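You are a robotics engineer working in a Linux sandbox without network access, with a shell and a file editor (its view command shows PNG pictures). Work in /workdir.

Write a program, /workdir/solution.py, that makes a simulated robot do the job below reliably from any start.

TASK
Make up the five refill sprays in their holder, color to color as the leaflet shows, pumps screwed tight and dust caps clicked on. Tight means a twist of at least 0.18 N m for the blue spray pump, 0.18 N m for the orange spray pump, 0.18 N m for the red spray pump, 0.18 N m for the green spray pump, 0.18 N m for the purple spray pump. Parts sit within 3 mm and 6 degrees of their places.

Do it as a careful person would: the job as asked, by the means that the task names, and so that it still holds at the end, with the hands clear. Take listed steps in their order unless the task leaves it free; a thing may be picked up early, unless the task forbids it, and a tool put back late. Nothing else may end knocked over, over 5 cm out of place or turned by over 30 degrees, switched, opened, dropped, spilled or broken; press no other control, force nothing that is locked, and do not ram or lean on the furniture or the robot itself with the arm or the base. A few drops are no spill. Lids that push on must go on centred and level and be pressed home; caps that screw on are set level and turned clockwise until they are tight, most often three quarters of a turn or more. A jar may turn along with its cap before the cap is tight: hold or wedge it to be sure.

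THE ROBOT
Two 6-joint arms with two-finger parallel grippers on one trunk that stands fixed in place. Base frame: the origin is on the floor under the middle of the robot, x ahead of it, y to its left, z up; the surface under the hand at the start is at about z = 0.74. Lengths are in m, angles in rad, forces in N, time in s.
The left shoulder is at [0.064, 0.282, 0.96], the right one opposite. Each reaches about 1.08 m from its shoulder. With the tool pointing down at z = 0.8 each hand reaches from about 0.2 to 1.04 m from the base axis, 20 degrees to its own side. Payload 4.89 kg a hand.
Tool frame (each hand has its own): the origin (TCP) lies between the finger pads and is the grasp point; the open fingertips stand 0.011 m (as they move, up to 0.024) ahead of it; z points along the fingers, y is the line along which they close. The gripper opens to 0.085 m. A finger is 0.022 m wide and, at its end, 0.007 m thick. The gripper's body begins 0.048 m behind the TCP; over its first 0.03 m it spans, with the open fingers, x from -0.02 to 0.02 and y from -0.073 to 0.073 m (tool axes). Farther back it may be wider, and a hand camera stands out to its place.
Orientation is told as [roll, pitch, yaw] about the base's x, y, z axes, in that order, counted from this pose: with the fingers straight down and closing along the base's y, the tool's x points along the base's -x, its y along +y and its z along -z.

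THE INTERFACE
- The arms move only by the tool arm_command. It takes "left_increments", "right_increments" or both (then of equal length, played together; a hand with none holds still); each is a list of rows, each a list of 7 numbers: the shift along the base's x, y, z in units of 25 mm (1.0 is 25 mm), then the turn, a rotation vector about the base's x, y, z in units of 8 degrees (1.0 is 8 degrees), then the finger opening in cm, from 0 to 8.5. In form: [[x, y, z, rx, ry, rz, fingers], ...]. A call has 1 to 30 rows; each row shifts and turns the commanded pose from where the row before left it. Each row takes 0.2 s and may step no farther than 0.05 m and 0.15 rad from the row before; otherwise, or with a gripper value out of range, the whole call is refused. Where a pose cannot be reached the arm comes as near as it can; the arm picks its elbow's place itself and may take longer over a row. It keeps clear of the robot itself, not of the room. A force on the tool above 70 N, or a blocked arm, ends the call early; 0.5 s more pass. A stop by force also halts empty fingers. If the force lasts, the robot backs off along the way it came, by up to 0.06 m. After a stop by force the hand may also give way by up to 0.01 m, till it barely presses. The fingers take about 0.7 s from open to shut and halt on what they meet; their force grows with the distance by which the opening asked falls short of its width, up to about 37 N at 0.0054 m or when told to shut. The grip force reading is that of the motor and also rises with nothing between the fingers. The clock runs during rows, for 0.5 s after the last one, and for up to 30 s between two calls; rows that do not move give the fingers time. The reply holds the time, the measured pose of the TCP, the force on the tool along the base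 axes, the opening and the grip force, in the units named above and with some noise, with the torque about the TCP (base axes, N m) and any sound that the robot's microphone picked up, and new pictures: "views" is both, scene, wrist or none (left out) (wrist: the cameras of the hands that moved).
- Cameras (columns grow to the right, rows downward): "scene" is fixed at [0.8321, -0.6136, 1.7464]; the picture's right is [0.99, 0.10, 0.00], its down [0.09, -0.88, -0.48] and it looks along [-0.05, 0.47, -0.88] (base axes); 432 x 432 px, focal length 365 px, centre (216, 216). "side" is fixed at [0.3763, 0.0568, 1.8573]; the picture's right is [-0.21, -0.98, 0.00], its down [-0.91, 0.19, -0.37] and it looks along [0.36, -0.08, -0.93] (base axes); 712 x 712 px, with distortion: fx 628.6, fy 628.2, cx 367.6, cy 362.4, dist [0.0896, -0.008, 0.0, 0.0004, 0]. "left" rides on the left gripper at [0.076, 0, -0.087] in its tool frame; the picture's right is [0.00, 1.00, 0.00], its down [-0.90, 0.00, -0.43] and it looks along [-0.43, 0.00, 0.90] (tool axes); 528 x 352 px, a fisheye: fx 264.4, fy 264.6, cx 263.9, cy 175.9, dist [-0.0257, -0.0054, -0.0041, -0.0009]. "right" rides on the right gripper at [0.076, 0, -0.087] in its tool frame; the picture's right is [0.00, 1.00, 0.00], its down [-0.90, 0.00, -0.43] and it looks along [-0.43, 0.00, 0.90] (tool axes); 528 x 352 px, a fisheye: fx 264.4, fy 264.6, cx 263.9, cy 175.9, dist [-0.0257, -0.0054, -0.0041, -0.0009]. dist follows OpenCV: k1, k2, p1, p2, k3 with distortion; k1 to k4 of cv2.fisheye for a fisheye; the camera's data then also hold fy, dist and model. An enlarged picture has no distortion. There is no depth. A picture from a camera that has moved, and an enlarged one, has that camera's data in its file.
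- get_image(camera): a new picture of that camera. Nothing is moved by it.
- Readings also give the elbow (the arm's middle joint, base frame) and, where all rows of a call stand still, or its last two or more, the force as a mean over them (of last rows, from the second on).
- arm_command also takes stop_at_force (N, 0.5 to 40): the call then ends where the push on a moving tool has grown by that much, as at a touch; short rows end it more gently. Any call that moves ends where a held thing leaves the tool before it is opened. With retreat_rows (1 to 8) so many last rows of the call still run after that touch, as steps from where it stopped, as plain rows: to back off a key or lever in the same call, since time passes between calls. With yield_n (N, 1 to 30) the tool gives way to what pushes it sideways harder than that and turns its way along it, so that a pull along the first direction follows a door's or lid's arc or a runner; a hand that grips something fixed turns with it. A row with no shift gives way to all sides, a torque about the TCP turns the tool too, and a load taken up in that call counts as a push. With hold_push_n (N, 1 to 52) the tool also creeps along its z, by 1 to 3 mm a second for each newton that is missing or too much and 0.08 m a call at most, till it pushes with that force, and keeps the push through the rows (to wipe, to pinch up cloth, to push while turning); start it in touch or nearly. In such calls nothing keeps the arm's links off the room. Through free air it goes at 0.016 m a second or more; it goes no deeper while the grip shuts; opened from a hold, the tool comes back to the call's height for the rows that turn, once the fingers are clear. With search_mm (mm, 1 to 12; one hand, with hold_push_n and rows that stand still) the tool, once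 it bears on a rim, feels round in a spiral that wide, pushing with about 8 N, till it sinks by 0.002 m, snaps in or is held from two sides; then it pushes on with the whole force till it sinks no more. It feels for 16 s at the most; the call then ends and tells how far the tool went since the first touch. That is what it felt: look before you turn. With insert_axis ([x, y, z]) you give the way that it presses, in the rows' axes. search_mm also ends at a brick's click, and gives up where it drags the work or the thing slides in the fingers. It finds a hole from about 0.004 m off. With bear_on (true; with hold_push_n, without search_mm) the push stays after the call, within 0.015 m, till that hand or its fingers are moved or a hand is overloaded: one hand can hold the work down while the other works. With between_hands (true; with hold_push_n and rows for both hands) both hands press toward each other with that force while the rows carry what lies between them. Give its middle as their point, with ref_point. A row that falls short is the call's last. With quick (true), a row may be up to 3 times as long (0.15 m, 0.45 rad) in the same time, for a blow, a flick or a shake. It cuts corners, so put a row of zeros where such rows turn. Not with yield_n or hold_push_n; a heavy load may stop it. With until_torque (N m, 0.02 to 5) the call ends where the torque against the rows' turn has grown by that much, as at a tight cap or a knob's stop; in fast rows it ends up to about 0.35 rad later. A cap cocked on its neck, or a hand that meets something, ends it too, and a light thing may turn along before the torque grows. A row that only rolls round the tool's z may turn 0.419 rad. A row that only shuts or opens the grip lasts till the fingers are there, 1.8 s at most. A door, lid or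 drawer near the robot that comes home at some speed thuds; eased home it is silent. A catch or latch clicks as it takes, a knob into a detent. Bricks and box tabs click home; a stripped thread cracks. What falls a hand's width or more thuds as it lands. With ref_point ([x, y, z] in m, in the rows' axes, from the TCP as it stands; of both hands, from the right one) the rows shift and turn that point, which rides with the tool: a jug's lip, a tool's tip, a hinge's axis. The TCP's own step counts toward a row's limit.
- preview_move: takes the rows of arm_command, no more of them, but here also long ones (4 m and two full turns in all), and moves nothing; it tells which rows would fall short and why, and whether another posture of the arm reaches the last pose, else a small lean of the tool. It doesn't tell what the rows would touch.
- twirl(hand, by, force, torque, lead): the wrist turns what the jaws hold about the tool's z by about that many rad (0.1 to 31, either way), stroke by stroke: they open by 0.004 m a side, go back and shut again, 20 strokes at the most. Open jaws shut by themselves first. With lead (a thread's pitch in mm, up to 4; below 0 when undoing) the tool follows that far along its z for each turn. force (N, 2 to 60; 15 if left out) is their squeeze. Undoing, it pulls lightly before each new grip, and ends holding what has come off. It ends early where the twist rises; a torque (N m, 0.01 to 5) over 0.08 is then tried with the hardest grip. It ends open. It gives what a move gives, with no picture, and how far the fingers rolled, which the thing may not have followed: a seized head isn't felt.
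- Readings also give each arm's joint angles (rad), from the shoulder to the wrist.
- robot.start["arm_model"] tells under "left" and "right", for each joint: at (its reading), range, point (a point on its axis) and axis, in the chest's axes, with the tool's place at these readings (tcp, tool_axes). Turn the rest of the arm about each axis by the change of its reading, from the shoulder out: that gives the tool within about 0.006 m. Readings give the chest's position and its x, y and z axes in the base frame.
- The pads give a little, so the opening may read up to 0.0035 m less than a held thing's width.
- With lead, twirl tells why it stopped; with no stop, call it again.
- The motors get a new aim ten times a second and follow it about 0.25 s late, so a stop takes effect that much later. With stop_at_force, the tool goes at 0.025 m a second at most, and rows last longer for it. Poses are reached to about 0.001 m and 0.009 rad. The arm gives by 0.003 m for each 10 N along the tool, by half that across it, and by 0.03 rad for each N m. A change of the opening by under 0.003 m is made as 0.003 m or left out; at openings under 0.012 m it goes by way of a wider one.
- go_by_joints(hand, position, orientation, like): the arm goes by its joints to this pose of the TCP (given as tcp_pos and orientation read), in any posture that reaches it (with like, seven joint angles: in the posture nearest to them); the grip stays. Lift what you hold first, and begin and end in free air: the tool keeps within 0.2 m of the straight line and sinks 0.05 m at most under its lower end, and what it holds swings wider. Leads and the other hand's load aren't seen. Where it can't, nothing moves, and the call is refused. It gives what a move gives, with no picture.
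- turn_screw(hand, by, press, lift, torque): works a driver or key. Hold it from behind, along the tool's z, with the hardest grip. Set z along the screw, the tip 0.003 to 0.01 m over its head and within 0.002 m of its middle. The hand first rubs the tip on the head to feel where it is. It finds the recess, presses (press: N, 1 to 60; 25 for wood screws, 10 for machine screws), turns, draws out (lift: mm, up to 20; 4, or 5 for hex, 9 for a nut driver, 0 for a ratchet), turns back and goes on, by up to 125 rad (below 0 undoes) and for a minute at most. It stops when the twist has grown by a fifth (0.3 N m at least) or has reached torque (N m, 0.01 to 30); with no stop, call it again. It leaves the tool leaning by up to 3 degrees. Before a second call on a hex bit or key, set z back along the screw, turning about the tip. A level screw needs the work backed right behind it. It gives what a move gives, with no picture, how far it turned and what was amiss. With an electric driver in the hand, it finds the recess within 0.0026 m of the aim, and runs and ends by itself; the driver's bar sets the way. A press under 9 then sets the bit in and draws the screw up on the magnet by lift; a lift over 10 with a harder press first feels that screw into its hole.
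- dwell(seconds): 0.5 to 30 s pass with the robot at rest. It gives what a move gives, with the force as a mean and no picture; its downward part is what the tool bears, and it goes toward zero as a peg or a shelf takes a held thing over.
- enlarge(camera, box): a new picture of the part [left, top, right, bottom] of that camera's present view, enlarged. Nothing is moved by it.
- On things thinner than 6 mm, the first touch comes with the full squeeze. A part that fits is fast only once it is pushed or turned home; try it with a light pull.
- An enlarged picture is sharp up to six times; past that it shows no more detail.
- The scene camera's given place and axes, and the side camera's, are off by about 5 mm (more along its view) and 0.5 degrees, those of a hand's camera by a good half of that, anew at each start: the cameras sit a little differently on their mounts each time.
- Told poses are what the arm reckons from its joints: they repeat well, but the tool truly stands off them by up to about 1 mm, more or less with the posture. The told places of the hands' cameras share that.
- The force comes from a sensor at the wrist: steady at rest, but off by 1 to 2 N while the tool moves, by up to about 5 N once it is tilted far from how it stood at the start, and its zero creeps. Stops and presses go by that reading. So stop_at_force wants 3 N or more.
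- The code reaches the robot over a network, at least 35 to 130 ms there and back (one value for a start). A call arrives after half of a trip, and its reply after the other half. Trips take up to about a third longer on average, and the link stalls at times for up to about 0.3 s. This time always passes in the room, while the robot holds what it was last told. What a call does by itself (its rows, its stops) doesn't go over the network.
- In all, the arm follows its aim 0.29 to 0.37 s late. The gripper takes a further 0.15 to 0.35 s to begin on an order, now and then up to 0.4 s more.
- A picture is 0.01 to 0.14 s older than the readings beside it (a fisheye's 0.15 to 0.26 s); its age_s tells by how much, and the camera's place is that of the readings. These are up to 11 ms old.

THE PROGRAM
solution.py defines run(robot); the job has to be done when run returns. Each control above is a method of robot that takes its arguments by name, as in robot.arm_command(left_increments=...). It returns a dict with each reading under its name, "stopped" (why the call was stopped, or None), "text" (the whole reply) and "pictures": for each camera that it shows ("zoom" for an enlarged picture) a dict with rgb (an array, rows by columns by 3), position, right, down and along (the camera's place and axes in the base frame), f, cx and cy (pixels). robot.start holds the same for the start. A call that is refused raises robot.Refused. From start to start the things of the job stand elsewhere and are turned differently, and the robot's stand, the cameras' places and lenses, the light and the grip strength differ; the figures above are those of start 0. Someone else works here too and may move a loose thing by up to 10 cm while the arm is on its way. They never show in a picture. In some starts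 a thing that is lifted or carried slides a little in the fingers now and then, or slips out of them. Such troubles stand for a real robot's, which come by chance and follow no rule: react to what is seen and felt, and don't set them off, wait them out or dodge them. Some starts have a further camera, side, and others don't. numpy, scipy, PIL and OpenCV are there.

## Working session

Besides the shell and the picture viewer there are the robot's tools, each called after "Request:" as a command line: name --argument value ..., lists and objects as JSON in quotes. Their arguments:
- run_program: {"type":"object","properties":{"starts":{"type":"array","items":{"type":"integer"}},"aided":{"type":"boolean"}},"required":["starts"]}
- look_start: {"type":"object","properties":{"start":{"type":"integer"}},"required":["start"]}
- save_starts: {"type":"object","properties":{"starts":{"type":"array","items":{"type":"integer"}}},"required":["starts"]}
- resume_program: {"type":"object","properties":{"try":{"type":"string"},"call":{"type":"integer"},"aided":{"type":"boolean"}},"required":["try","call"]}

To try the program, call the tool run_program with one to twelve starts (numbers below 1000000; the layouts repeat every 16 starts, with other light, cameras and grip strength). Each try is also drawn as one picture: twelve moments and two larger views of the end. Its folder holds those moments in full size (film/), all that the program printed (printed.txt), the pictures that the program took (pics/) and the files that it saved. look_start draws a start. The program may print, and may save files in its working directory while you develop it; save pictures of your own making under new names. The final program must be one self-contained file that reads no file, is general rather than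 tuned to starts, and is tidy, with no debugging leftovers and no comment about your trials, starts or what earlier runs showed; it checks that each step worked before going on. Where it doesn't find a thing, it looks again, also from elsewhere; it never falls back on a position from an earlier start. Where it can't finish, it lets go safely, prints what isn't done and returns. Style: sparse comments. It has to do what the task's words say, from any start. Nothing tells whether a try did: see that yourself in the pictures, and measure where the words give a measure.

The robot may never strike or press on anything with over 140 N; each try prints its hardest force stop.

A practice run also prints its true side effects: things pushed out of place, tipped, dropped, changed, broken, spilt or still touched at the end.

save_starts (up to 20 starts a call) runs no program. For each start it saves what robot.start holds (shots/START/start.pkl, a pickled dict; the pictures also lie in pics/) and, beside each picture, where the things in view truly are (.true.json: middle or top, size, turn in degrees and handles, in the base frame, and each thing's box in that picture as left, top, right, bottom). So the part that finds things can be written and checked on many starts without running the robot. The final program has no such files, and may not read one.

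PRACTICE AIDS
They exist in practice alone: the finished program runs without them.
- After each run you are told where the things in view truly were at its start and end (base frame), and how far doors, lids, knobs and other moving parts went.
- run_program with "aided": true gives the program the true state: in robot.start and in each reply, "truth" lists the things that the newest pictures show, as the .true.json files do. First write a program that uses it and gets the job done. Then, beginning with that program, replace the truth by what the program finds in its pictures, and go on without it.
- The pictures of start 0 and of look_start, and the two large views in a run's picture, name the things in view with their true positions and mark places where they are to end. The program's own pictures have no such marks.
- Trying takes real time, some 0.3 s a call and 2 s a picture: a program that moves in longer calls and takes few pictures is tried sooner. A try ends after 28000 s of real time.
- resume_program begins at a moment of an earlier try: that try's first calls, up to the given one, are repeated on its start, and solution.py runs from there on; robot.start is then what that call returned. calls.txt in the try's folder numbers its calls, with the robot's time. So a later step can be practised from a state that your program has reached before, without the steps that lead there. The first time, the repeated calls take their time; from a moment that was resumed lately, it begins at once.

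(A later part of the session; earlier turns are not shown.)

```bash
cd /workdir; cat src/40_room.py src/50_world.py
```

```text
# ---------------------------------------------------------------- finding the room

def seen_values(views, points, image):
    """What each view's image shows at the points; nan where it does not see them."""
    values = []
    for view in views:
        pixels = view.project(points)
        values.append(np.where(view.inside(pixels) & (sample(view.clear, pixels) > 200),
                               sample(image(view), pixels), np.nan))
    return np.array(values)


def mean_seen(values, axis=0):
    return np.nansum(values, axis) / (np.isfinite(values).sum(axis) + 0.01)


def balance(camera, views):
    """Take the camera's colour cast from the grey table."""
    points = lattice(np.arange(0.45, 0.7, 0.01), np.arange(-0.45, 0.45, 0.01), TABLE)
    grey = np.array([np.nanmedian(seen_values(views, points, lambda view: view.smooth[..., i].copy()))
                     for i in range(3)])
    camera.gains = 128 / grey
    for view in views:
        view.masks = view.grey = None


def contrast(views, points, across):
    """The mean step in shade across edges at these points; nan where no view sees them."""
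    steps = np.abs(seen_values(views, points + across, View.shade) - seen_values(views, points - across, View.shade))
    return np.where(np.isnan(steps).all(0), np.nan, mean_seen(np.minimum(steps, 0.2)))


class Plan:
    """What the views show at one height, as a picture from above."""

    def __init__(self, views, z, image):
        xs, ys = np.arange(0.25, 1.35, 0.003), np.arange(-0.9, 0.9, 0.003)
        self.places = lattice(xs, ys, z)
        self.values = cv2.GaussianBlur(np.float32(mean_seen(seen_values(views, self.places, image)))
                                       .reshape(len(ys), -1), (0, 0), 1.0)

    def at(self, points):
        return sample(self.values, (points[..., :2] - self.places[0, :2]) / 0.003)


def best_poses(score, places, yaws, count):
    """The best places and turns by a score, no two alike."""
    turns = [pose(turn=yaw * UP) for yaw in np.radians(yaws)]
    scores, found = np.array([score(places, T) for T in turns]), []
    for _ in range(count):
        turn, place = np.unravel_index(scores.argmax(), scores.shape)
        found.append(shifted(turns[turn], places[place]))
        scores[max(turn - 2, 0):turn + 3, norm(places - places[place]) < 0.015] = -np.inf
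    return found


def best_fit(kind, guesses, views, colour=None):
    return max((fit(SHAPES[kind], T, views, Solids(), (0.01, 0.007, 0.004, 0.003, 0.002),
                    (0.01, 0.01, 0.0005, 0.0005, 0.0005, 0.05), colour) for T in guesses), key=lambda found: found[1])


def find_holder(views):
    """Look for the row of five coloured labels."""
    plans = {colour: Plan(views, HOLDER_TOP, lambda view: view.mask(colour)) for colour in COLOURS}

    def score(places, T):
        total = 0
        for colour, plan in plans.items():
            spots = LABELS[colour] - LABELS["red"] + np.outer((-0.02, 0.02, -0.034, 0.034), X)
            share = plan.at(places[:, None] + apply(T, spots)) / 255
            total += np.sqrt(share[:, :2]).sum(1) - share[:, 2:].sum(1)
        return total

    reddest = plans["red"].places[np.argsort(-plans["red"].values.ravel())[:1500]]
    guesses = best_poses(score, reddest, np.arange(0, 360, 1.5), 3)
    return best_fit("holder", [T @ pose(-LABELS["red"]) for T in guesses], views, "any")


def find_trays(views, table):
    """Look for a light rectangle with a rack on each half of the table."""
    shape, plan = SHAPES["tray"], Plan(views, TABLE + 0.008, View.shade)
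    rim = rectangle(pose(), 0.139, 0.11, 0.025)
    out = np.cross(rim[:, 1], UP)

    def score(places, T):
        inner, outer = (plan.at(places[:, None] + apply(T, rim[:, 0] + d * out)) for d in (-0.01, 0.008))
        return np.clip(inner - outer, -0.15, 0.15).mean(1)

    found = []
    for side in (1, -1):
        places = lattice(np.arange(table[0, 0] + 0.2, table[1, 0] - 0.12, 0.008),
                         table[:, 1].mean() + side * np.arange(0.12, 0.55, 0.008), TABLE)
        guesses = best_poses(score, places, np.arange(-90, 90, 3), 5)
        T, support = best_fit("tray", [T @ pose(turn=half * UP) for T in guesses for half in (0, np.pi)], views)
        row = min(SOCKET_ROWS, key=lambda row: plan.at(apply(T, row)).mean())
        found.append((T, join(drum(0.012, 0, z + 0.002, x, y) for x, y, z in row), support))
    return found


def find_leaflet(views, table):
    edges = SHAPES["leaflet"].edges[::2]
    across = 0.005 * np.cross(edges[:, 1], edges[:, 2])

    def score(places, T):
        steps = contrast(views, places[:, None] + apply(T, edges[:, 0]), apply(T, across))
        return np.nansum(steps, 1) / (np.isfinite(steps).sum(1) + 4)

    places = lattice(table[1, 0] - np.arange(0.15, 0.33, 0.008), table[:, 1].mean() + np.arange(-0.2, 0.2, 0.01), TABLE)
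    return best_fit("leaflet", best_poses(score, places, np.arange(-15, 16, 3), 8), views)


def find_table(views):
    """The table's near right corner and its far left one."""
    def edge(axis, choices, span):
        points = choices[:, None, None] * axis + span[:, None] * (X + Y - axis) + TABLE * UP
        steps = contrast(views, points, 0.005 * axis)
        steps = np.where(np.isnan(steps), 0.5 * mean_seen(steps, 1)[:, None], steps)
        return choices[(np.percentile(steps, 35, axis=1) + 0.1 * steps.mean(1)).argmax()]

    front = edge(X, np.arange(0.2, 0.55, 0.003), np.arange(-0.45, 0.45, 0.02))
    right, left = (edge(Y, side * np.arange(0.45, 0.95, 0.003), front + np.arange(0.1, 0.7, 0.02)) for side in (-1, 1))
    ends = np.arange(0.03, 0.33, 0.02)
    back = edge(X, front + np.arange(0.7, 0.9, 0.003), np.concatenate([right + ends, left - ends]))
    return np.array([[front, right], [back, left]])


# ---------------------------------------------------------------- finding the parts

class Part:
    def __init__(self, colour, kind):
        self.colour, self.kind, self.shape = colour, kind, SHAPES[kind]
        self.pose = self.last = None
        self.seated = self.done = self.jammed = False
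        self.score, self.turned, self.failures = 0.0, 0.0, 0
        self.missed = []

    @property
    def T(self):
        """The pose, or None while the part is lost; last keeps the place where it was known to be."""
        return self.pose

    @T.setter
    def T(self, T):
        self.pose = T
        if T is not None:
            self.last = T[:3, 3].copy()

    def __str__(self):
        return f"{self.colour} {self.kind}"

    @property
    def solids(self):
        return self.shape.solids.at(self.T)

    @property
    def middle(self):
        """The middle of the coloured piece."""
        return apply(self.T, self.shape.middle)


def agreement(shape, T, colour, views, others, same):
    """How well a shape's coloured outline matches that colour in the views, and how much of it shows.

    Others may hide it; same are the known things of its colour.
    """
    both = either = shown = 0.0
    corners = apply(T, shape.corners)
    coloured, plain, halo = shape.coloured.at(T), shape.plain.at(T), shape.coloured.grown(0.007).at(T)
    for view in views:
        low, high = (pick(view.project(corners), 0) for pick in (np.min, np.max))
        pixels = lattice(*np.linspace(low, high, 26).T, 0)[:, :2]
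        rays, eye = view.rays(pixels), view.eye
        own, white = coloured.first_hit(eye, rays), plain.first_hit(eye, rays)
        depth = np.where(np.isfinite(own), own, halo.first_hit(eye, rays))
        open_ = view.inside(pixels) & ((others + view.robot).first_hit(eye, rays) > depth)
        expected = open_ & (own < white)
        around = open_ & ~expected & np.isinf(same.grown(0.002).first_hit(eye, rays))
        found = sample(view.mask(colour), pixels) / 255
        size = (own < white).sum() + 1
        both += found[expected].sum() / size
        either += (expected.sum() + found[around].sum()) / size
        shown += expected.sum() / size
    return both / (either + 0.02), shown


def resting_poses(kind, freedom):
    """The ways a part can rest: the height of its coloured middle over the ground, and its turns.

    Freedom is 0 for the usual ways, 1 for those of a part that has tipped, and 2 for any at all.
    """
    middle = SHAPES[kind].middle[2]
    half, radius = HALF_LENGTHS[kind], WIDTHS[kind] / 2
    if freedom == 2:
        turns = [frame(0 * UP, np.sqrt(1 - z * z) * level(2.4 * i) + z * UP, UP) for i, z in enumerate(np.linspace(-0.9, 0.97, 40))]
        return [(height, turns) for height in (0.02, 0.04, 0.065, 0.09)]
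    yaws = np.radians((0, 22, 45, 68) if kind == "bottle" else (0,))
    standing = (-0.007 if kind == "pump" else half) + middle, [frame(0 * UP, UP, level(a)) for a in yaws]
    lying = radius, [frame(0 * UP, level(a), UP) for a in np.radians(np.arange(0, 360, 30))]
    upturned = half - middle, [frame(0 * UP, -UP, level(a)) for a in yaws]
    return [standing, lying, upturned][:3 if freedom else 1 + (kind == "pump")]


def tube_poses(middle, views, others):
    """Poses of a lying pump about its collar that put its dip tube on a bright line."""
    yaw, rise, aside = lattice(np.radians(np.arange(0, 360, 2.5)), (-0.3, 0, 0.15), (-0.003, 0, 0.003)).T
    axis = np.column_stack([np.cos(yaw) * np.cos(rise), np.sin(yaw) * np.cos(rise), np.sin(rise)])
    centre = middle + aside[:, None] * unit(np.cross(axis, UP))
    points = centre[:, None] - np.linspace(0.02, 0.068, 7)[:, None] * axis[:, None]
    total, count = np.zeros(len(yaw)), np.full(len(yaw), 5.0)
    for view in views:
        seen = view.sees(points.reshape(-1, 3), others).reshape(len(yaw), -1)
        side = 0.0035 * unit(np.cross(axis, middle - view.eye))[:, None]
        left, on, right = (sample(view.shade(), view.project(points + s * side)) for s in (-1, 0, 1))
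        total += (seen * np.clip(on - np.maximum(left, right), -0.03, 0.1)).sum(1)
        count += seen.sum(1)
    score, found = total / count, []
    for _ in range(3):
        best = score.argmax()
        found.append(frame(centre[best] - SHAPES["pump"].middle[2] * axis[best], axis[best], UP))
        score[axis @ axis[best] > 0.94] = -1
    return found


def best_views(views, point, others):
    """The few views that show a point best."""
    views = [view for view in views if view.inside(view.project(point), -20)]
    return sorted(views, key=lambda view: -view.scale(point) * (1 + view.sees(point[None], others)[0]))[:5]


class World:
    def __init__(self):
        self.parts = {(colour, kind): Part(colour, kind) for kind in KINDS for colour in COLOURS}
        self.table = self.holder = self.leaflet = None
        self.trays = []

    def known(self, without=()):
        return [part for part in self.parts.values() if part.T is not None and part not in without]

    def stack(self, colour):
        """What is in the holder of one colour."""
        return [part for part in self.known() if part.colour == colour and part.seated]

    def ground(self):
        """What things can rest on."""
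        return (box((self.table[0, 0], -2, 0), (2, 2, TABLE)) + SHAPES["holder"].plain.at(self.holder)
                + join(SHAPES["tray"].solids.at(T) for T, _ in self.trays))

    def furniture(self):
        return (self.ground() + join(sockets.at(T) for T, sockets in self.trays)
                + SHAPES["leaflet"].solids.at(self.leaflet))

    def walls(self):
        """The walls behind the table and to its right, and whatever stands to its left."""
        (_, right), (back, left) = self.table
        return (box((back - 0.01, -2, 0), (3, 2, 3)) + box((-1, -3, 0), (3, right - 0.005, 3))
                + box((0, left + 0.03, 0), (3, 3, TABLE + 0.16)))

    def solids(self, without=()):
        return self.furniture() + join(part.solids for part in self.known(without))

    def painted(self, colour, without=()):
        """Everything known that shows this colour."""
        label = SHAPES["holder"].coloured[[COLOURS.index(colour)]].at(self.holder)
        return (label + SHAPES["leaflet"].solids[:1].grown(0.004).at(self.leaflet)
                + join(part.solids for part in self.known(without) if part.colour == colour))

    def height_under(self, point):
        return point[2] - min(self.ground().first_hit(point, -UP[None])[0], point[2] - TABLE)

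    def seat(self, part):
        """The pose in which a part belongs."""
        bottle = self.parts[part.colour, "bottle"]
        if bottle.seated and part is not bottle:
            return bottle.T @ pose((SEATS[part.kind] - SEATS["bottle"]) * UP)
        return self.holder @ pose(POCKETS[part.colour] + SEATS[part.kind] * UP)

    def move_holder(self, T):
        for part in self.known():
            if part.seated:
                part.T = T @ inverse(self.holder) @ part.T
        self.holder = T

    def judge(self, part, T, views, stages, shift=0.008):
        """Fit a part to the views from a guess; gives the pose, a score up to 1, and how much shows."""
        others = self.solids([part]).grown(-0.0005)
        lean = 0.15 if abs(T[2, 2]) < 0.985 else 0.03
        T, support = fit(part.shape, T, views, others, stages, (shift, shift, shift / 2, lean, lean, 0.4), part.colour)
        match, shown = agreement(part.shape, T, part.colour, views, others, self.painted(part.colour, [part]))
        sunk = min(self.ground().gaps(apply(T, part.shape.body)).min(), apply(T, part.shape.points)[:, 2].min() - TABLE)
        return T, match * (0.65 + 0.35 * support) + 30 * min(sunk + 0.005, 0), shown

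    def settle(self, part, T, views, reach):
        """Judge a guess, and for a lying pump the other ways that it could point."""
        best = self.judge(part, T, views, [step for step in (0.012, 0.008, 0.005, 0.003, 0.002, 0.001) if step <= reach])
        if part.kind == "pump" and abs(T[2, 2]) < 0.7 and 0.25 < best[1] < 0.85:
            for T in tube_poses(apply(best[0], part.shape.middle), views, self.solids([part])):
                best = max(best, self.judge(part, T, views, (0.003, 0.002, 0.002, 0.001)), key=lambda found: found[1])
        return best

    def patches(self, colour, views):
        """Each view's mask of what is not accounted for in a colour, and its patches: ray and area."""
        painted, found = self.painted(colour).grown(0.003), []
        for view in views:
            mask = view.mask(colour)[::2, ::2].copy()
            if len(rows):
                rays = view.rays(2.0 * np.column_stack([columns, rows]))
                mask[rows, columns] = 255 * np.isinf((painted + view.robot).first_hit(view.eye, rays))
            patches = []
            for outline in cv2.findContours(mask, cv2.RETR_EXTERNAL, cv2.CHAIN_APPROX_SIMPLE)[0]:
                if cv2.contourArea(outline) > 3:
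                    hull = cv2.convexHull(outline)
                    cv2.fillConvexPoly(mask, hull, 255)
                    moments = cv2.moments(hull)
                    centre = np.array([[moments["m10"], moments["m01"]]]) / moments["m00"]
                    patches.append((view.rays(2 * centre)[0], 4 * moments["m00"]))
            found.append((view, cv2.GaussianBlur(mask, (0, 0), view.f / 100), patches))
        return found

    def seeds(self, kind, height, patches):
        """Places at a height over the ground where the views agree on a patch fit for this kind."""
        usual = {"bottle": 0.0035, "pod": 0.0006, "pump": 0.0009, "cap": 0.0008}[kind]
        points, merit = [], []
        for view, _, found in patches:
            for (ray, area), ground in itertools.product(found, TABLE + np.array([0, 0.004, 0.04, 0.072])):
                point = view.eye + ray * (ground + height - view.eye[2]) / min(ray[2], -0.1)
                share = area / view.scale(point) ** 2 / norm(ray) / usual
                if (0.08 < share < 4 and np.all(point[:2] > self.table[0]) and np.all(point[:2] < self.table[1])
                        and abs(self.height_under(point + 0.002 * UP) - ground) < (0.002 if ground < 0.77 else 0.032)):
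                    points.append(point)
                    merit.append(-0.3 * abs(np.log(share)))
        if not points:
            return []
        points, solids = np.array(points), self.solids()
        seen = np.array([view.sees(points, solids) for view, _, _ in patches])
        covered = np.array([sample(mask, view.project(points) / 2) / 255 for view, mask, _ in patches])
        votes = (seen * covered).sum(0) / (seen.sum(0) + 0.3)
        kept = []
        for i in np.argsort(-(votes + merit)):
            if (votes[i] > 0.3 or seen[:, i].sum() < 2) and all(norm(points[i] - other) > 0.009 for other in kept):
                kept.append(points[i])
        return kept[:5]

    def guesses(self, part, patches, freedom):
        """Scored poses of a part that would account for some of the patches."""
        others, same, rough = self.solids([part]), self.painted(part.colour, [part]), []
        for height, turns in resting_poses(part.kind, freedom):
            for point in self.seeds(part.kind, height, patches):
                views = best_views([view for view, _, _ in patches], point, others)
                poses = [shifted(turn, point - apply(turn, part.shape.middle)) for turn in turns]
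                scores = [agreement(part.shape, T, part.colour, views[:3], others, same)[0] for T in poses]
                rough.append((max(scores), poses[np.argmax(scores)], views))
        found = []
        for match, T, views in sorted(rough, key=lambda guess: -guess[0])[:5 if freedom else 3]:
            if match > 0.25:
                T, score, shown = self.settle(part, T, views, 0.012)
                if shown > 0.45:
                    found.append((score - 0.04 * (part.kind != "pump" and T[2, 2] < 0.9), part, T))
        return found

    def discover(self, views, doubtful=()):
        """Find the lost parts, the surest first since they hide others; doubtful ones move only if clearly seen."""
        for kinds, least, freedom in ((KINDS[:1], 0.65, 0), (KINDS, 0.72, 0), (KINDS, 0.62, 1), (KINDS, 0.62, 2), (KINDS, 0.45, 1)):
            for colour in COLOURS:
                wanted = [part for part in (self.parts[colour, kind] for kind in kinds)
                          if (part.T is None and (freedom < 2 or part.last is not None)) or (part in doubtful and not freedom)]
                patches = self.patches(colour, views) if wanted else None
                found = [guess for part in wanted for guess in self.guesses(part, patches, freedom)]
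                for score, part, T in sorted(found, key=lambda guess: -guess[0]):
                    taken = join(other.solids for other in self.known([part]))
                    room = taken.gaps(apply(T, np.vstack([part.shape.body, part.shape.middle]))).min(initial=1)
                    if score > least and part in wanted and room > -0.005:
                        part.T, part.score = T, score
                        wanted.remove(part)

    def update(self, views, focus):
        """Bring what lies around a point up to date with new views of it."""
        for i, (T, sockets) in enumerate(self.trays):
            if norm(T[:3, 3] - focus) < 0.22:
                T, support = fit(SHAPES["tray"], T, views, join(part.solids for part in self.known()),
                                 (0.005, 0.003, 0.002, 0.001), (0.002, 0.002, 0.0003, 0.0005, 0.0005, 0.015))
                if support > 0.5:
                    self.trays[i] = T, sockets
        doubtful = []
        for part in self.known():
            if not part.seated:
                near = best_views(views, part.middle, self.solids([part]))
                T, score, shown = self.settle(part, part.T, near, 0.008) if near else (None, 0, 0)
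                if shown < 0.7:
                    doubtful.append(part)
                else:
                    part.T, part.score = T if score > 0.62 else None, score
        self.discover(views, doubtful)
```

```bash
cd /workdir; cat src/60_plan.py src/70_arm.py
```

```text
# ---------------------------------------------------------------- planning

NO_LOAD = np.zeros((0, 3))
FAR = 0.03
RANDOM = np.random.default_rng(0)
PARKED = {"left": shifted(TOOL_DOWN, (0.38, 0.45, 1.12)), "right": shifted(TOOL_DOWN, (0.38, -0.29, 1.12))}
SIGHT = unit((-0.25, 0, 0.97))
# Shifts and turns that may bring a part out from under something, the smallest first.
ESCAPES = sorted(([*distance * level(bearing) + min(slope * distance, 0.06) * UP, yaw]
                  for distance, bearing, slope, yaw in itertools.product(
                      (0.02, 0.035, 0.05, 0.07, 0.1), np.radians(np.arange(0, 360, 20)), (0, 0.4, 1), (0, 0.6, -0.6))),
                 key=lambda step: np.linalg.norm(step[:3]) + 0.15 * abs(step[3]))


@functools.cache
def hand_skin(millimetres):
    """Points on the hand, in clusters with a middle and a reach each."""
    points = np.vstack([fingers(millimetres / 1000).skin(0.006), PALM.skin(0.011)])
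    layer = np.digitize(points[:, 2], (-0.085, -0.025))
    clusters = [points[layer == i] for i in range(3)]
    return [(p, p.mean(0), norm(p - p.mean(0)).max()) for p in clusters]


class Line:
    """A straight move that turns about the upright the way the wrist can, keeping level things level."""

    def __init__(self, hand, A, B):
        self.A, self.shift = A, B[:3, 3] - A[:3, 3]
        _, _, z, w = Rotation.from_rotvec(rotation_between(A, B)).as_quat()
        self.yaw = 2 * np.arctan2(z, w)
        self.swing = rotation_between(A, pose(turn=-self.yaw * UP) @ B)
        if abs(self.yaw) > 0.3:
            rolls = [joints(hand, self.at(t))[0][5] for t in np.linspace(0, 1, 7)]
            if np.abs(np.diff(rolls)).max() > np.pi:
                self.yaw -= 2 * np.pi * np.sign(self.yaw)
        self.turn = np.hypot(self.yaw, norm(self.swing))

    def at(self, t):
        T = pose(turn=t * self.yaw * UP) @ pose(turn=t * self.swing) @ self.A
        T[:3, 3] = self.A[:3, 3] + t * self.shift
        return T


class Space:
    """What one arm has to keep clear of."""

    def __init__(self, hand, solids):
        self.hand, self.solids = hand, solids

    def gap(self, T, points, middle=None, reach=None):
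        if not len(points):
            return FAR
        if middle is None:
            middle, reach = points.mean(0), 0.07
        return self.solids.near(apply(T, middle), reach + FAR).gaps(apply(T, points)).min(initial=FAR)

    def room(self, T, width):
        """The least gap around the hand and arm; below zero where the pose is out of reach."""
        if not in_reach(self.hand, T, 0.03):
            return -1.0
        capsules = links(self.hand, T)
        cores = np.concatenate([np.linspace(a, b, 6) for a, b, _ in capsules])
        gaps = self.solids.gaps(cores).min(0) - np.repeat([radius for _, _, radius in capsules], 6) - 0.01
        return min(gaps.min(), *(self.gap(T, *cluster) for cluster in hand_skin(round(width * 1000))))

    def sweep(self, poses, width, need, load=NO_LOAD, load_need=None):
        """The least room on the way through the poses, or -1 as soon as it is under the need."""
        least, load_need = FAR, need if load_need is None else load_need
        for A, B in zip(poses, poses[1:]):
            line, t = Line(self.hand, A, B), 0.0
            length = norm(line.shift) + 0.15 * line.turn + 1e-6
            while True:
                T = line.at(t)
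                room, gap = self.room(T, width), self.gap(T, load)
                if room < need or gap < load_need:
                    return -1.0
                least = min(least, room)
                if t == 1:
                    break
                t = min(1, t + (0.005 + max(min(room, gap), 0)) / length)
        return least

    def route(self, A, B, width, load=NO_LOAD):
        """The poses that lead from A to B: well over all loose things if need be, else by some detour."""
        def free(a, b, space=self):
            ends = [T for T in (a, b) if T is A or T is B]
            return space.sweep([a, b], width, min([0.015] + [self.room(T, width) - 0.002 for T in ends]), load,
                               min([0.015] + [self.gap(T, load) - 0.002 for T in ends])) > -1

        if self.room(B, width) == -1:
            return None
        if self.room(A, width) == -1:
            eased = [T for T in (Line(self.hand, A, PARKED[self.hand]).at(t) for t in (0.03, 0.1, 0.3)) if in_reach(self.hand, T)]
            rest = eased and self.route(eased[0], B, width, load)
            return eased[:1] + rest if rest else None
        high = Space(self.hand, self.solids + box((0.3, -2, 0), (2, 2, TABLE + 0.095)))
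        if free(A, B, self if norm((B - A)[:2, 3]) < 0.06 else high):
            return [B]
        for pull, rise in sorted(itertools.product((0, 0.07, 0.15, 0.25), (0, 0.03, 0.06, 0.1, 0.15, 0.22)), key=sum):
            height = max(A[2, 3], B[2, 3]) + rise
            a, b = (shifted(T, [-min(pull, max(T[0, 3] - 0.5, 0)), 0, height - T[2, 3]]) for T in (A, B))
            if free(A, a) and free(b, B) and free(a, b, high):
                return [a, b, B]
        return self.detour(A, B, free)

    def detour(self, A, B, free):
        """Grow random paths from both ends till two of them meet."""
        trees = [[[A]], [[B]]]
        for turn in range(400):
            side = turn % 2
            path = trees[side][RANDOM.integers(len(trees[side]))]
            place = RANDOM.uniform((0.35, -0.3, 0.9), (0.85, 0.3, 1.15)) + 0.2 * SIDES[self.hand] * Y
            line = Line(self.hand, path[-1], rolled(self.hand, place, -UP, RANDOM.uniform(-2, 2)))
            T = shifted(line.at(RANDOM.uniform() ** 3), RANDOM.normal((-0.01, 0, 0.02), 0.02))
            if in_reach(self.hand, T) and free(path[-1], T):
                trees[side].append(path + [T])
                for other in sorted(trees[1 - side], key=lambda other: apart(other[-1], T))[:2]:
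                    if free(other[-1], T):
                        out, back = (other, path + [T]) if side else (path + [T], other)
                        return out[1:] + back[::-1]
        return None

    def way_in(self, T, width, need):
        """The pose from which open fingers come straight to T, and the room they have."""
        if self.room(T, width) >= need:
            for back in (-T[:3, 2], UP):
                start = shifted(T, 0.055 * back)
                room = self.sweep([T, start], width, need)
                if room > 0:
                    return start, room
        return None, -1.0

    def way_out(self, T, width, load, need, standing):
        """The poses that lift a held part clear: straight up, or first out from under something."""
        clear = (rise for rise in (0.007, 0.025) if not standing or self.gap(shifted(T, rise * UP), load) > 0.002)
        raised, lifted = shifted(T, next(clear, 0.07) * UP), shifted(T, 0.08 * UP)
        heights = apply(T, load)[:, 2]
        top = load[heights > heights.max() - 0.01]
        if self.sweep([T, lifted], width, need, top if standing else load, min(self.gap(T, load), 0.002) - 0.0005) > 0:
            if standing or self.sweep([shifted(T, 0.02 * UP), lifted], width, need, load, 0.003) > 0:
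                return [lifted]
        if self.sweep([T, raised], width, need) < 0:
            return None
        for *shift, yaw in ESCAPES:
            out = shifted(raised @ pose(turn=yaw * raised[2, :3]), shift)
            up = shifted(out, max(lifted[2, 3] - out[2, 3], 0.01) * UP)
            if all(self.gap(shifted(out, share * (up - out)[:3, 3]), load) > 0.005 for share in (0.6, 0.3, 0.8)):
                begun = Line(self.hand, raised, out).at(0.01 / norm(np.array(shift)))
                if self.sweep([up, out, begun], width, need + 0.001, load, 0.0025) > 0 and self.room(begun, width) > need:
                    return [raised, out, up]
        return None


class Grip:
    """A way to take a part: the tool's pose in the part's frame, and what it is good for."""

    def __init__(self, part, hand, T, width, cost, firm):
        self.part, self.hand, self.width, self.firm = part, hand, width, firm
        self.G = inverse(part.T) @ T
        self.slant = tilt(-self.G[:3, 2])
        self.fits = firm and self.slant < (1.1 if part.kind == "pump" else 0.55 if part.kind == "cap" else 0.85)
        self.cost = cost + 1.2 * self.slant ** 2 * self.fits - 0.8 * SIDES[hand] * T[1, 3] + 0.1 * abs(joints(hand, T)[0][5])
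        self.cost += sum(1.2 * (apart(T, missed, 0.03) < 0.015) for missed in part.missed)
        self.opening = self.start = self.lift = self.felt = None

    @property
    def load(self):
        return apply(inverse(self.G), self.part.shape.points)

    def holds(self, width):
        return width > 0.0015 and abs(width - self.felt) < 0.004

    def shut(self, tool, width):
        """Take the grip from where the part lay as the fingers shut: they centre it and square it up."""
        self.felt = width
        planned, seen = inverse(self.G), inverse(tool) @ self.part.T
        if self.firm:
            axis, middle = seen[:3, 2] * (1, 0, 1), apply(seen, self.part.shape.middle) * (1, 0, 1)
            seen = frame(middle, axis, planned[:3, 0]) @ pose(-self.part.shape.middle)
        self.G = inverse(seen)


# Where on its axis a part is held, and how far the fingertips pass that point.
HOLDS = {"bottle": (0.019, (0.01,)), "pod": (0.0139, (0.0035, 0.001)), "pump": (0.019, (0.006, 0.002)),
         "cap": (0.004, (0.007, 0.002))}
# How far over its seat a part begins to enter.
ENTRIES = {"bottle": 0.03, "pod": 0.0278, "pump": 0.0807, "cap": 0.0217}


def tool_pose(point, closing, lean, width, beyond):
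    """The tool's pose with its fingertips so far beyond a point, leaning about the closing line."""
    z = apply(pose(turn=lean * closing), unit(np.cross(closing, np.cross(closing, UP))))
    return frame(point + (beyond - fingertip(width)) * z, z, np.cross(closing, z))


def grips(part):
    """All ways to take a part, the best first."""
    T, axis = part.T, part.T[:3, 2]
    lying = abs(axis[2]) < 0.7
    base = frame(T[:3, 3], axis, UP + 0.01 * X)

    def across(base, angles):
        lines = [base[:3, :3] @ level(angle) for angle in np.radians(angles)]
        return [line for line in lines if abs(line[2]) < min(abs(other[2]) for other in lines) + 0.15]

    around = across(base, np.arange(0, 360, 15))
    closings = across(T, (0, 90, 180, 270)) if part.kind == "bottle" else around
    height, depths = HOLDS[part.kind]
    holds = [(height, closings, WIDTHS[part.kind], depth, 0.8 * i, True) for i, depth in enumerate(depths)]
    if part.kind == "bottle":
        holds += [(0.0425, around, 0.0236, 0.003, 1.5, False)]
    if part.kind == "pump" and lying:
        holds += [(z, around, 0.004, 0.005, 1.2 - 10 * z, False) for z in (-0.01, -0.028, -0.043)]
        holds += [(0.046, around, 0.019, 0.004, 1.5, False), (height, (axis, -axis), 0.024, -0.01, 2.5, False)]
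    found = []
    for z, lines, width, depth, cost, firm in holds:
        for hand, closing, lean in itertools.product(SIDES, lines, np.radians(np.arange(-60, 61, 7.5 if lying else 15))):
            tool = tool_pose(apply(T, z * UP), closing, lean, width, depth)
            if in_reach(hand, tool):
                found.append(Grip(part, hand, tool, width, cost + 0.7 * lean ** 2, firm))
    return sorted(found, key=lambda grip: grip.cost)


def pinches(part):
    """Makeshift grips, drawn at random, that are only good for getting a part out of a tight place."""
    points, axis = part.solids.skin(0.002), part.T[:3, 2]
    found = []
    for _ in range(30000):
        closing = level(RANDOM.uniform(0, 2 * np.pi)) + RANDOM.normal(0, 0.2) * UP
        closing, lean = unit(closing), RANDOM.uniform(-1.2, 1.2)
        askew = min(np.arcsin(abs(closing @ axis)), np.arccos(abs(closing @ axis)))
        if askew > 0.4:
            continue
        T = tool_pose(points[RANDOM.integers(len(points))] + RANDOM.normal(0, 0.005, 3), closing, lean, 0.02, 0)
        x, y, z = apply(inverse(T), points).T
        outside = np.maximum(np.abs(x) - 0.011, z - fingertip(0.02))
        pinched, brushed = outside < -0.0025, outside < 0.0015
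        if pinched.sum() < 8 or np.ptp(y[brushed]) > min(np.ptp(y[pinched]) + 0.002, 0.06):
            continue
        low, high = y[pinched].min(), y[pinched].max()
        ends = [np.column_stack([x, z])[pinched & (np.abs(y - end) < 0.0008)] for end in (low, high)]
        overlap = max(cv2.pointPolygonTest(cv2.convexHull(np.float32(a)), tuple(point), True)
                    for a, b in (ends, ends[::-1]) for point in b[::max(1, len(b) // 6)])
        if -overlap < 0.3 * (high - low):
            T = T @ pose((0, (low + high) / 2, fingertip(0.02) - fingertip(high - low)))
            cost = 3 + 3 * askew + 0.7 * lean ** 2 - 0.3 * np.log(pinched.sum())
            found += [Grip(part, hand, T, high - low, cost, False) for hand in SIDES if in_reach(hand, T)]
    return sorted(found, key=lambda grip: grip.cost)


def crowding(room):
    return 2.5 * max(0, 1 - room / 0.007) ** 2


class Planner:
    def __init__(self, world):
        self.world, self.need = world, 0.0015

    def space(self, hand, without=()):
        other = "left" if hand == "right" else "right"
        return Space(hand, self.world.solids(without) + self.world.walls()
                     + arm_solids(other, PARKED[other], 0.085).grown(0.03))

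    def try_pick(self, grip, space):
        """Work out the way to and from a grip; gives its cost, which is inf where there is no room."""
        T = grip.part.T @ grip.G
        if space.room(T, grip.width) < self.need:
            return np.inf
        best = np.inf
        for gap, cost in ((0.007, 0), (0.0035, 0.6)):
            opening = max(grip.width + 2 * gap, 0.014)
            start, room = space.way_in(T, opening, self.need) if cost < best else (None, 0)
            if start is not None and cost + crowding(room) < best:
                best, grip.opening, grip.start = cost + crowding(room), opening, start
        grip.lift = best < np.inf and space.way_out(T, grip.width, grip.load, self.need, grip.part.T[2, 2] > 0.95)
        return grip.cost + best if grip.lift else np.inf

    def best_pick(self, part, candidates, follow_up, without=()):
        """The cheapest of these grips that has room and a follow-up, with that follow-up."""
        spaces = {hand: self.space(hand, [part, *without]) for hand in SIDES}
        best, least, known = None, np.inf, {}
        for grip in candidates:
            if grip.cost >= least:
                break
            key = (grip.hand, *np.round([*grip.G[2], grip.width], 3))
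            if known.get(key, True) is None:
                continue
            cost = self.try_pick(grip, spaces[grip.hand])
            if cost < least:
                if key not in known:
                    known[key] = follow_up(grip)
                if known[key] is not None:
                    best, least = grip, cost
        return best

    def set_down(self, grip, T, space, rise):
        """Whether a held part can be let down to T and let go; gives the room, the opening and the way back."""
        tool = T @ grip.G
        opening = max(grip.width + 0.009, 0.014)
        back, room = space.way_in(tool, opening, 0.003)
        if back is not None:
            room = min(room, space.sweep([tool, shifted(tool, rise * UP)], grip.width, 0.003))
        return room, opening, back

    def fitting(self, grip, without=(), near=None):
        """The best pose of a held part in its seat, of those that differ by a turn about its axis."""
        part, world = grip.part, self.world
        stack, seat = world.stack(part.colour), world.seat(part)
        space = self.space(grip.hand, [part, *stack, *without])
        loose = join(other.solids for other in world.known([part, *without]) if not other.seated)
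        column = lattice(0, 0, np.arange(0, ENTRIES[part.kind] + 0.03, 0.01))[:, None] + apply(seat, part.shape.points)
        if loose.gaps(column.reshape(-1, 3)).min(initial=1) < 0:
            return None
        own = Space(grip.hand, join(other.solids for other in stack))
        options = []
        for yaw in np.radians(np.arange(0, 360, 90 if part.kind == "bottle" else 15)):
            T = seat @ pose(turn=yaw * UP)
            angles = joints(grip.hand, T @ grip.G)[0]
            if in_reach(grip.hand, T @ grip.G):
                options.append((0.1 * abs(angles[5] - (near or 0)) + 0.3 * abs(angles[4] - np.pi / 2), T))
        best, least = None, np.inf
        for cost, T in sorted(options, key=lambda option: option[0]):
            if cost < least and min(own.gap(T @ grip.G, *c) for c in hand_skin(round(grip.width * 1000))) > -0.0025:
                room = self.set_down(grip, T, space, ENTRIES[part.kind] + 0.03)[0]
                if room > 0 and cost + crowding(room - 0.004) < least:
                    best, least = T, cost + crowding(room - 0.004)
        return best

    def direct(self, part, without=(), hands=SIDES):
        """A grip that takes a part straight to its seat."""
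        candidates = [grip for grip in grips(part) if grip.fits and grip.hand in hands]
        return self.best_pick(part, candidates, lambda grip: self.fitting(grip, without), without)

    def spots(self, part):
        """Open places on the table, the best first."""
        world = self.world
        places = lattice(np.arange(world.table[0, 0] + 0.1, 0.85, 0.025), np.arange(-0.35, 0.4, 0.025), TABLE + 0.01)
        gaps = world.solids([part])[1:].gaps(places).min(0)
        merit = 4 * np.minimum(gaps, 0.11) - 0.5 * norm(places[:, :2] - (0.56, 0)) - 0.2 * norm(places - part.last)
        kept = []
        for i in np.argsort(-merit):
            if gaps[i] > 0.04 and len(kept) < 4 and all(norm(places[i] - other) > 0.08 for other in kept):
                kept.append(places[i])
        return kept

    def staging(self, grip, onward=True):
        """A pose on the open table to set a held part down in; with onward, one that leads on to its seat."""
        part, space = grip.part, self.space(grip.hand, [grip.part])
        standing = part.kind != "pump" and grip.slant < 1.1
        along = heading(grip.G[:3, 2] + 0.01 * grip.G[:3, 0])
        along = level(np.round(along / (np.pi / 2)) * np.pi / 2 if part.kind == "bottle" else along)
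        for spot, yaw in itertools.product(self.spots(part), np.radians((180, 135, 225, 90, 270, 45, 315, 0))):
            if standing:
                T = frame([*spot[:2], TABLE + HALF_LENGTHS[part.kind]], UP, level(yaw))
            else:
                T = frame([*spot[:2], TABLE + WIDTHS[part.kind] / 2], level(yaw), UP) @ inverse(frame(0 * UP, UP, -along))
            lifted = shifted(T, 0.02 * UP)
            if space.gap(lifted, part.shape.points) > 0.012 and self.set_down(grip, shifted(T, 0.002 * UP), space, 0.05)[0] > 0:
                before, part.T = part.T, T
                leads_on = not onward or self.direct(part)
                part.T = before
                if leads_on:
                    return T
        return None

    def pick(self, part):
        """The next grip on the way to seating a part, and whether it is only to set something down elsewhere."""
        grip = self.direct(part)
        if grip:
            return grip, False
        grip = self.best_pick(part, grips(part), self.staging)
        seat = self.world.seat(part)[:3, 3]
        loose = [(min(norm(other.middle - part.middle), norm(other.middle - seat)), other)
                 for other in self.world.known([part]) if not other.seated]
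        loose = [other for distance, other in sorted(loose, key=lambda pair: pair[0]) if distance < 0.13]
        for count, other in enumerate(loose, 1):
            if not grip and (self.direct(part, loose[:count]) or self.best_pick(part, grips(part), self.staging, loose[:count])):
                grip = self.best_pick(other, grips(other), self.aside)
        grip = grip or self.best_pick(part, grips(part), self.aside) or self.best_pick(part, pinches(part), self.aside)
        for other in loose:
            grip = grip or self.best_pick(other, grips(other), self.aside)
        if not grip:
            raise Trouble(f"there is no room to take the {part}")
        return grip, True

    def aside(self, grip):
        return self.staging(grip, onward=False)

    def overhead(self, part, arms):
        """A hand, and its pose, for working on a part's seat from straight above."""
        options, stack = [], self.world.stack(part.colour)
        point = apply(self.world.seat(part), (0.032 if part.kind == "pump" else HALF_LENGTHS[part.kind] + 0.02) * UP)
        for hand, roll in itertools.product(SIDES, np.arange(-1.5, 1.6, 0.5)):
            space = self.space(hand, [part, *stack])
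            room = min(space.room(rolled(hand, point + rise * UP, -UP, roll + turn), 0.045)
                       for rise, turn in [(0.06, 0), *((0, turn) for turn in np.arange(-1.2, 1.3, 0.3))])
            idle = arms[hand].off(PARKED[hand]) < 0.01
            options.append((min(room, 0.012) - 0.001 * abs(roll) - 0.002 * idle, room, hand, rolled(hand, point, -UP, roll)))
        _, room, hand, T = max(options, key=lambda option: option[0])
        if room < 0.001:
            raise Trouble(f"there is no room over the {part}")
        return hand, T

    def viewpoint(self, arm, point, targets, taken, without, distance):
        """A pose and route from which the camera sees the most of some points, from a new side."""
        space, solids = self.space(arm.hand), self.world.solids(without)
        aim = frame(arm.camera.told[:3, 3], SIGHT, X)
        options = []
        for lean, bearing in [(0, 0), *itertools.product((0.35, 0.65, 0.95), np.radians(np.arange(0, 360, 30)))]:
            out = np.cos(lean) * UP + np.sin(lean) * level(bearing)
            fresh = min([np.arccos(min(out @ unit(eye - point), 1)) for eye in taken] + [0.7])
            for reach in (distance, 1.35 * distance):
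                eye = point + reach * out
                seen = np.mean(solids.first_hit(eye, targets - eye) > 0.99)
                for yaw in np.radians(np.arange(0, 360, 60)):
                    T = frame(eye, -out, level(yaw)) @ inverse(aim)
                    effort = norm(rotation_between(arm.T, T)) + 3 * norm(T[:3, 3] - arm.T[:3, 3])
                    options.append((0.06 * effort + 0.25 * lean + 3 * reach - 2 * seen - 1.5 * fresh, T))
        for _, T in sorted(options, key=lambda option: option[0]):
            if in_reach(arm.hand, T, 0.2) and space.room(T, arm.opening) > 0.02:
                route = space.route(arm.T, T, arm.opening)
                if route:
                    return route
        return None


# ---------------------------------------------------------------- moving and looking

class Arm:
    def __init__(self, robot, hand):
        self.robot, self.hand, self.heard = robot, hand, ""
        self.camera = Camera(robot.get_image(camera=hand)["pictures"][hand], self.told(robot.start))
        self.read(robot.start)
        self.opening = min(self.width, 0.085)

    def told(self, reply):
        turn = Rotation.from_euler("xyz", reply[f"{self.hand}_orientation"]).as_rotvec()
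        return pose(reply[f"{self.hand}_tcp_pos"], turn) @ TOOL_DOWN

    def read(self, reply):
        self.T = shifted(self.told(reply), -self.camera.bias)
        self.width = reply[f"{self.hand}_grip_width"]
        self.heard += str(reply.get("heard") or "")
        self.reply = reply
        dbg_read(self)  # dbg

    def call(self, control, **arguments):
        """Run a control that moves the arm; gives the reason if it was stopped."""
        try:
            self.read(control(**arguments))
        except self.robot.Refused as refusal:
            raise Trouble(f"the {self.hand} arm refused: {refusal}") from None
        if "left the tool" in str(self.reply["stopped"]):
            raise Trouble(f"the part has slipped out of the {self.hand} hand")
        return self.reply["stopped"]

    def play(self, poses, **options):
        """Send one row for each pose."""
        rows = np.array([[*(B - A)[:3, 3] / 0.025, *np.degrees(rotation_between(A, B)) / 8, 100 * self.opening]
                         for A, B in zip([self.T, *poses], poses)]).tolist()
        for first in range(0, len(rows), 30):
            stopped = self.call(self.robot.arm_command, **{f"{self.hand}_increments": rows[first:first + 30]}, **options)
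            if stopped:
                return stopped
        return None

    def steps(self, A, B, step):
        line = Line(self.hand, A, B)
        count = int(max(norm(line.shift) / step, line.turn / 0.13)) + 1
        return [line.at((i + 1) / count) for i in range(count)]

    def move(self, route, step=0.04, **options):
        """Follow a route through free air, resting at its corners, and see that the hand arrives."""
        poses = []
        for A, B in zip([self.T, *route], route):
            poses += self.steps(A, B, step) + [B, B]
        stopped = self.play(poses + poses[-1:], **options)
        for _ in range(2):
            if not stopped and 0.002 < self.off(route[-1]) < 0.03:
                stopped = self.play(self.steps(self.T, route[-1], 0.01) + route[-1:] * 2, **options)
        if stopped or self.off(route[-1]) > 0.004:
            raise Trouble(f"the {self.hand} arm did not arrive: {stopped or 'it fell short'}")

    def lower(self, height, force, step=0.001):
        """Go straight down to this height, or till the push has grown by this force."""
        return self.play(self.steps(self.T, shifted(self.T, (height - self.T[2, 3]) * UP), step), stop_at_force=force)

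    def off(self, T):
        return apart(self.T, T, 0.03)

    def align(self, T):
        """Make small corrections till the hand stands at T."""
        for _ in range(3):
            if self.off(T) > 0.0004:
                self.move([T], 0.01)

    def set_fingers(self, opening):
        self.opening = min(opening, 0.085)
        self.play([self.T] * 3)

    def look(self, box):
        picture = self.robot.enlarge(camera=self.hand, box=[int(side) for side in box])["pictures"]["zoom"]
        view = View(picture, self.camera, fingers(self.width).grown(0.0015).at(self.T))
        dbg_view(self, picture, view)  # dbg
        return view

    def look_at(self, points, margin):
        """An enlarged picture of these points and a margin around them."""
        points = np.reshape(points, (-1, 1, 3)) + margin * np.vstack([np.eye(3), -np.eye(3)])
        pixels = np.clip(self.camera.pixel(self.T, points.reshape(-1, 3)), 0, (528, 352))
        half = np.clip(np.ptp(pixels, axis=0).max() / 2, 45, 135)
        middle = np.clip((pixels.min(0) + pixels.max(0)) / 2, half, np.array([528, 352]) - half)
        return self.look([*middle - half, *middle + half])
```

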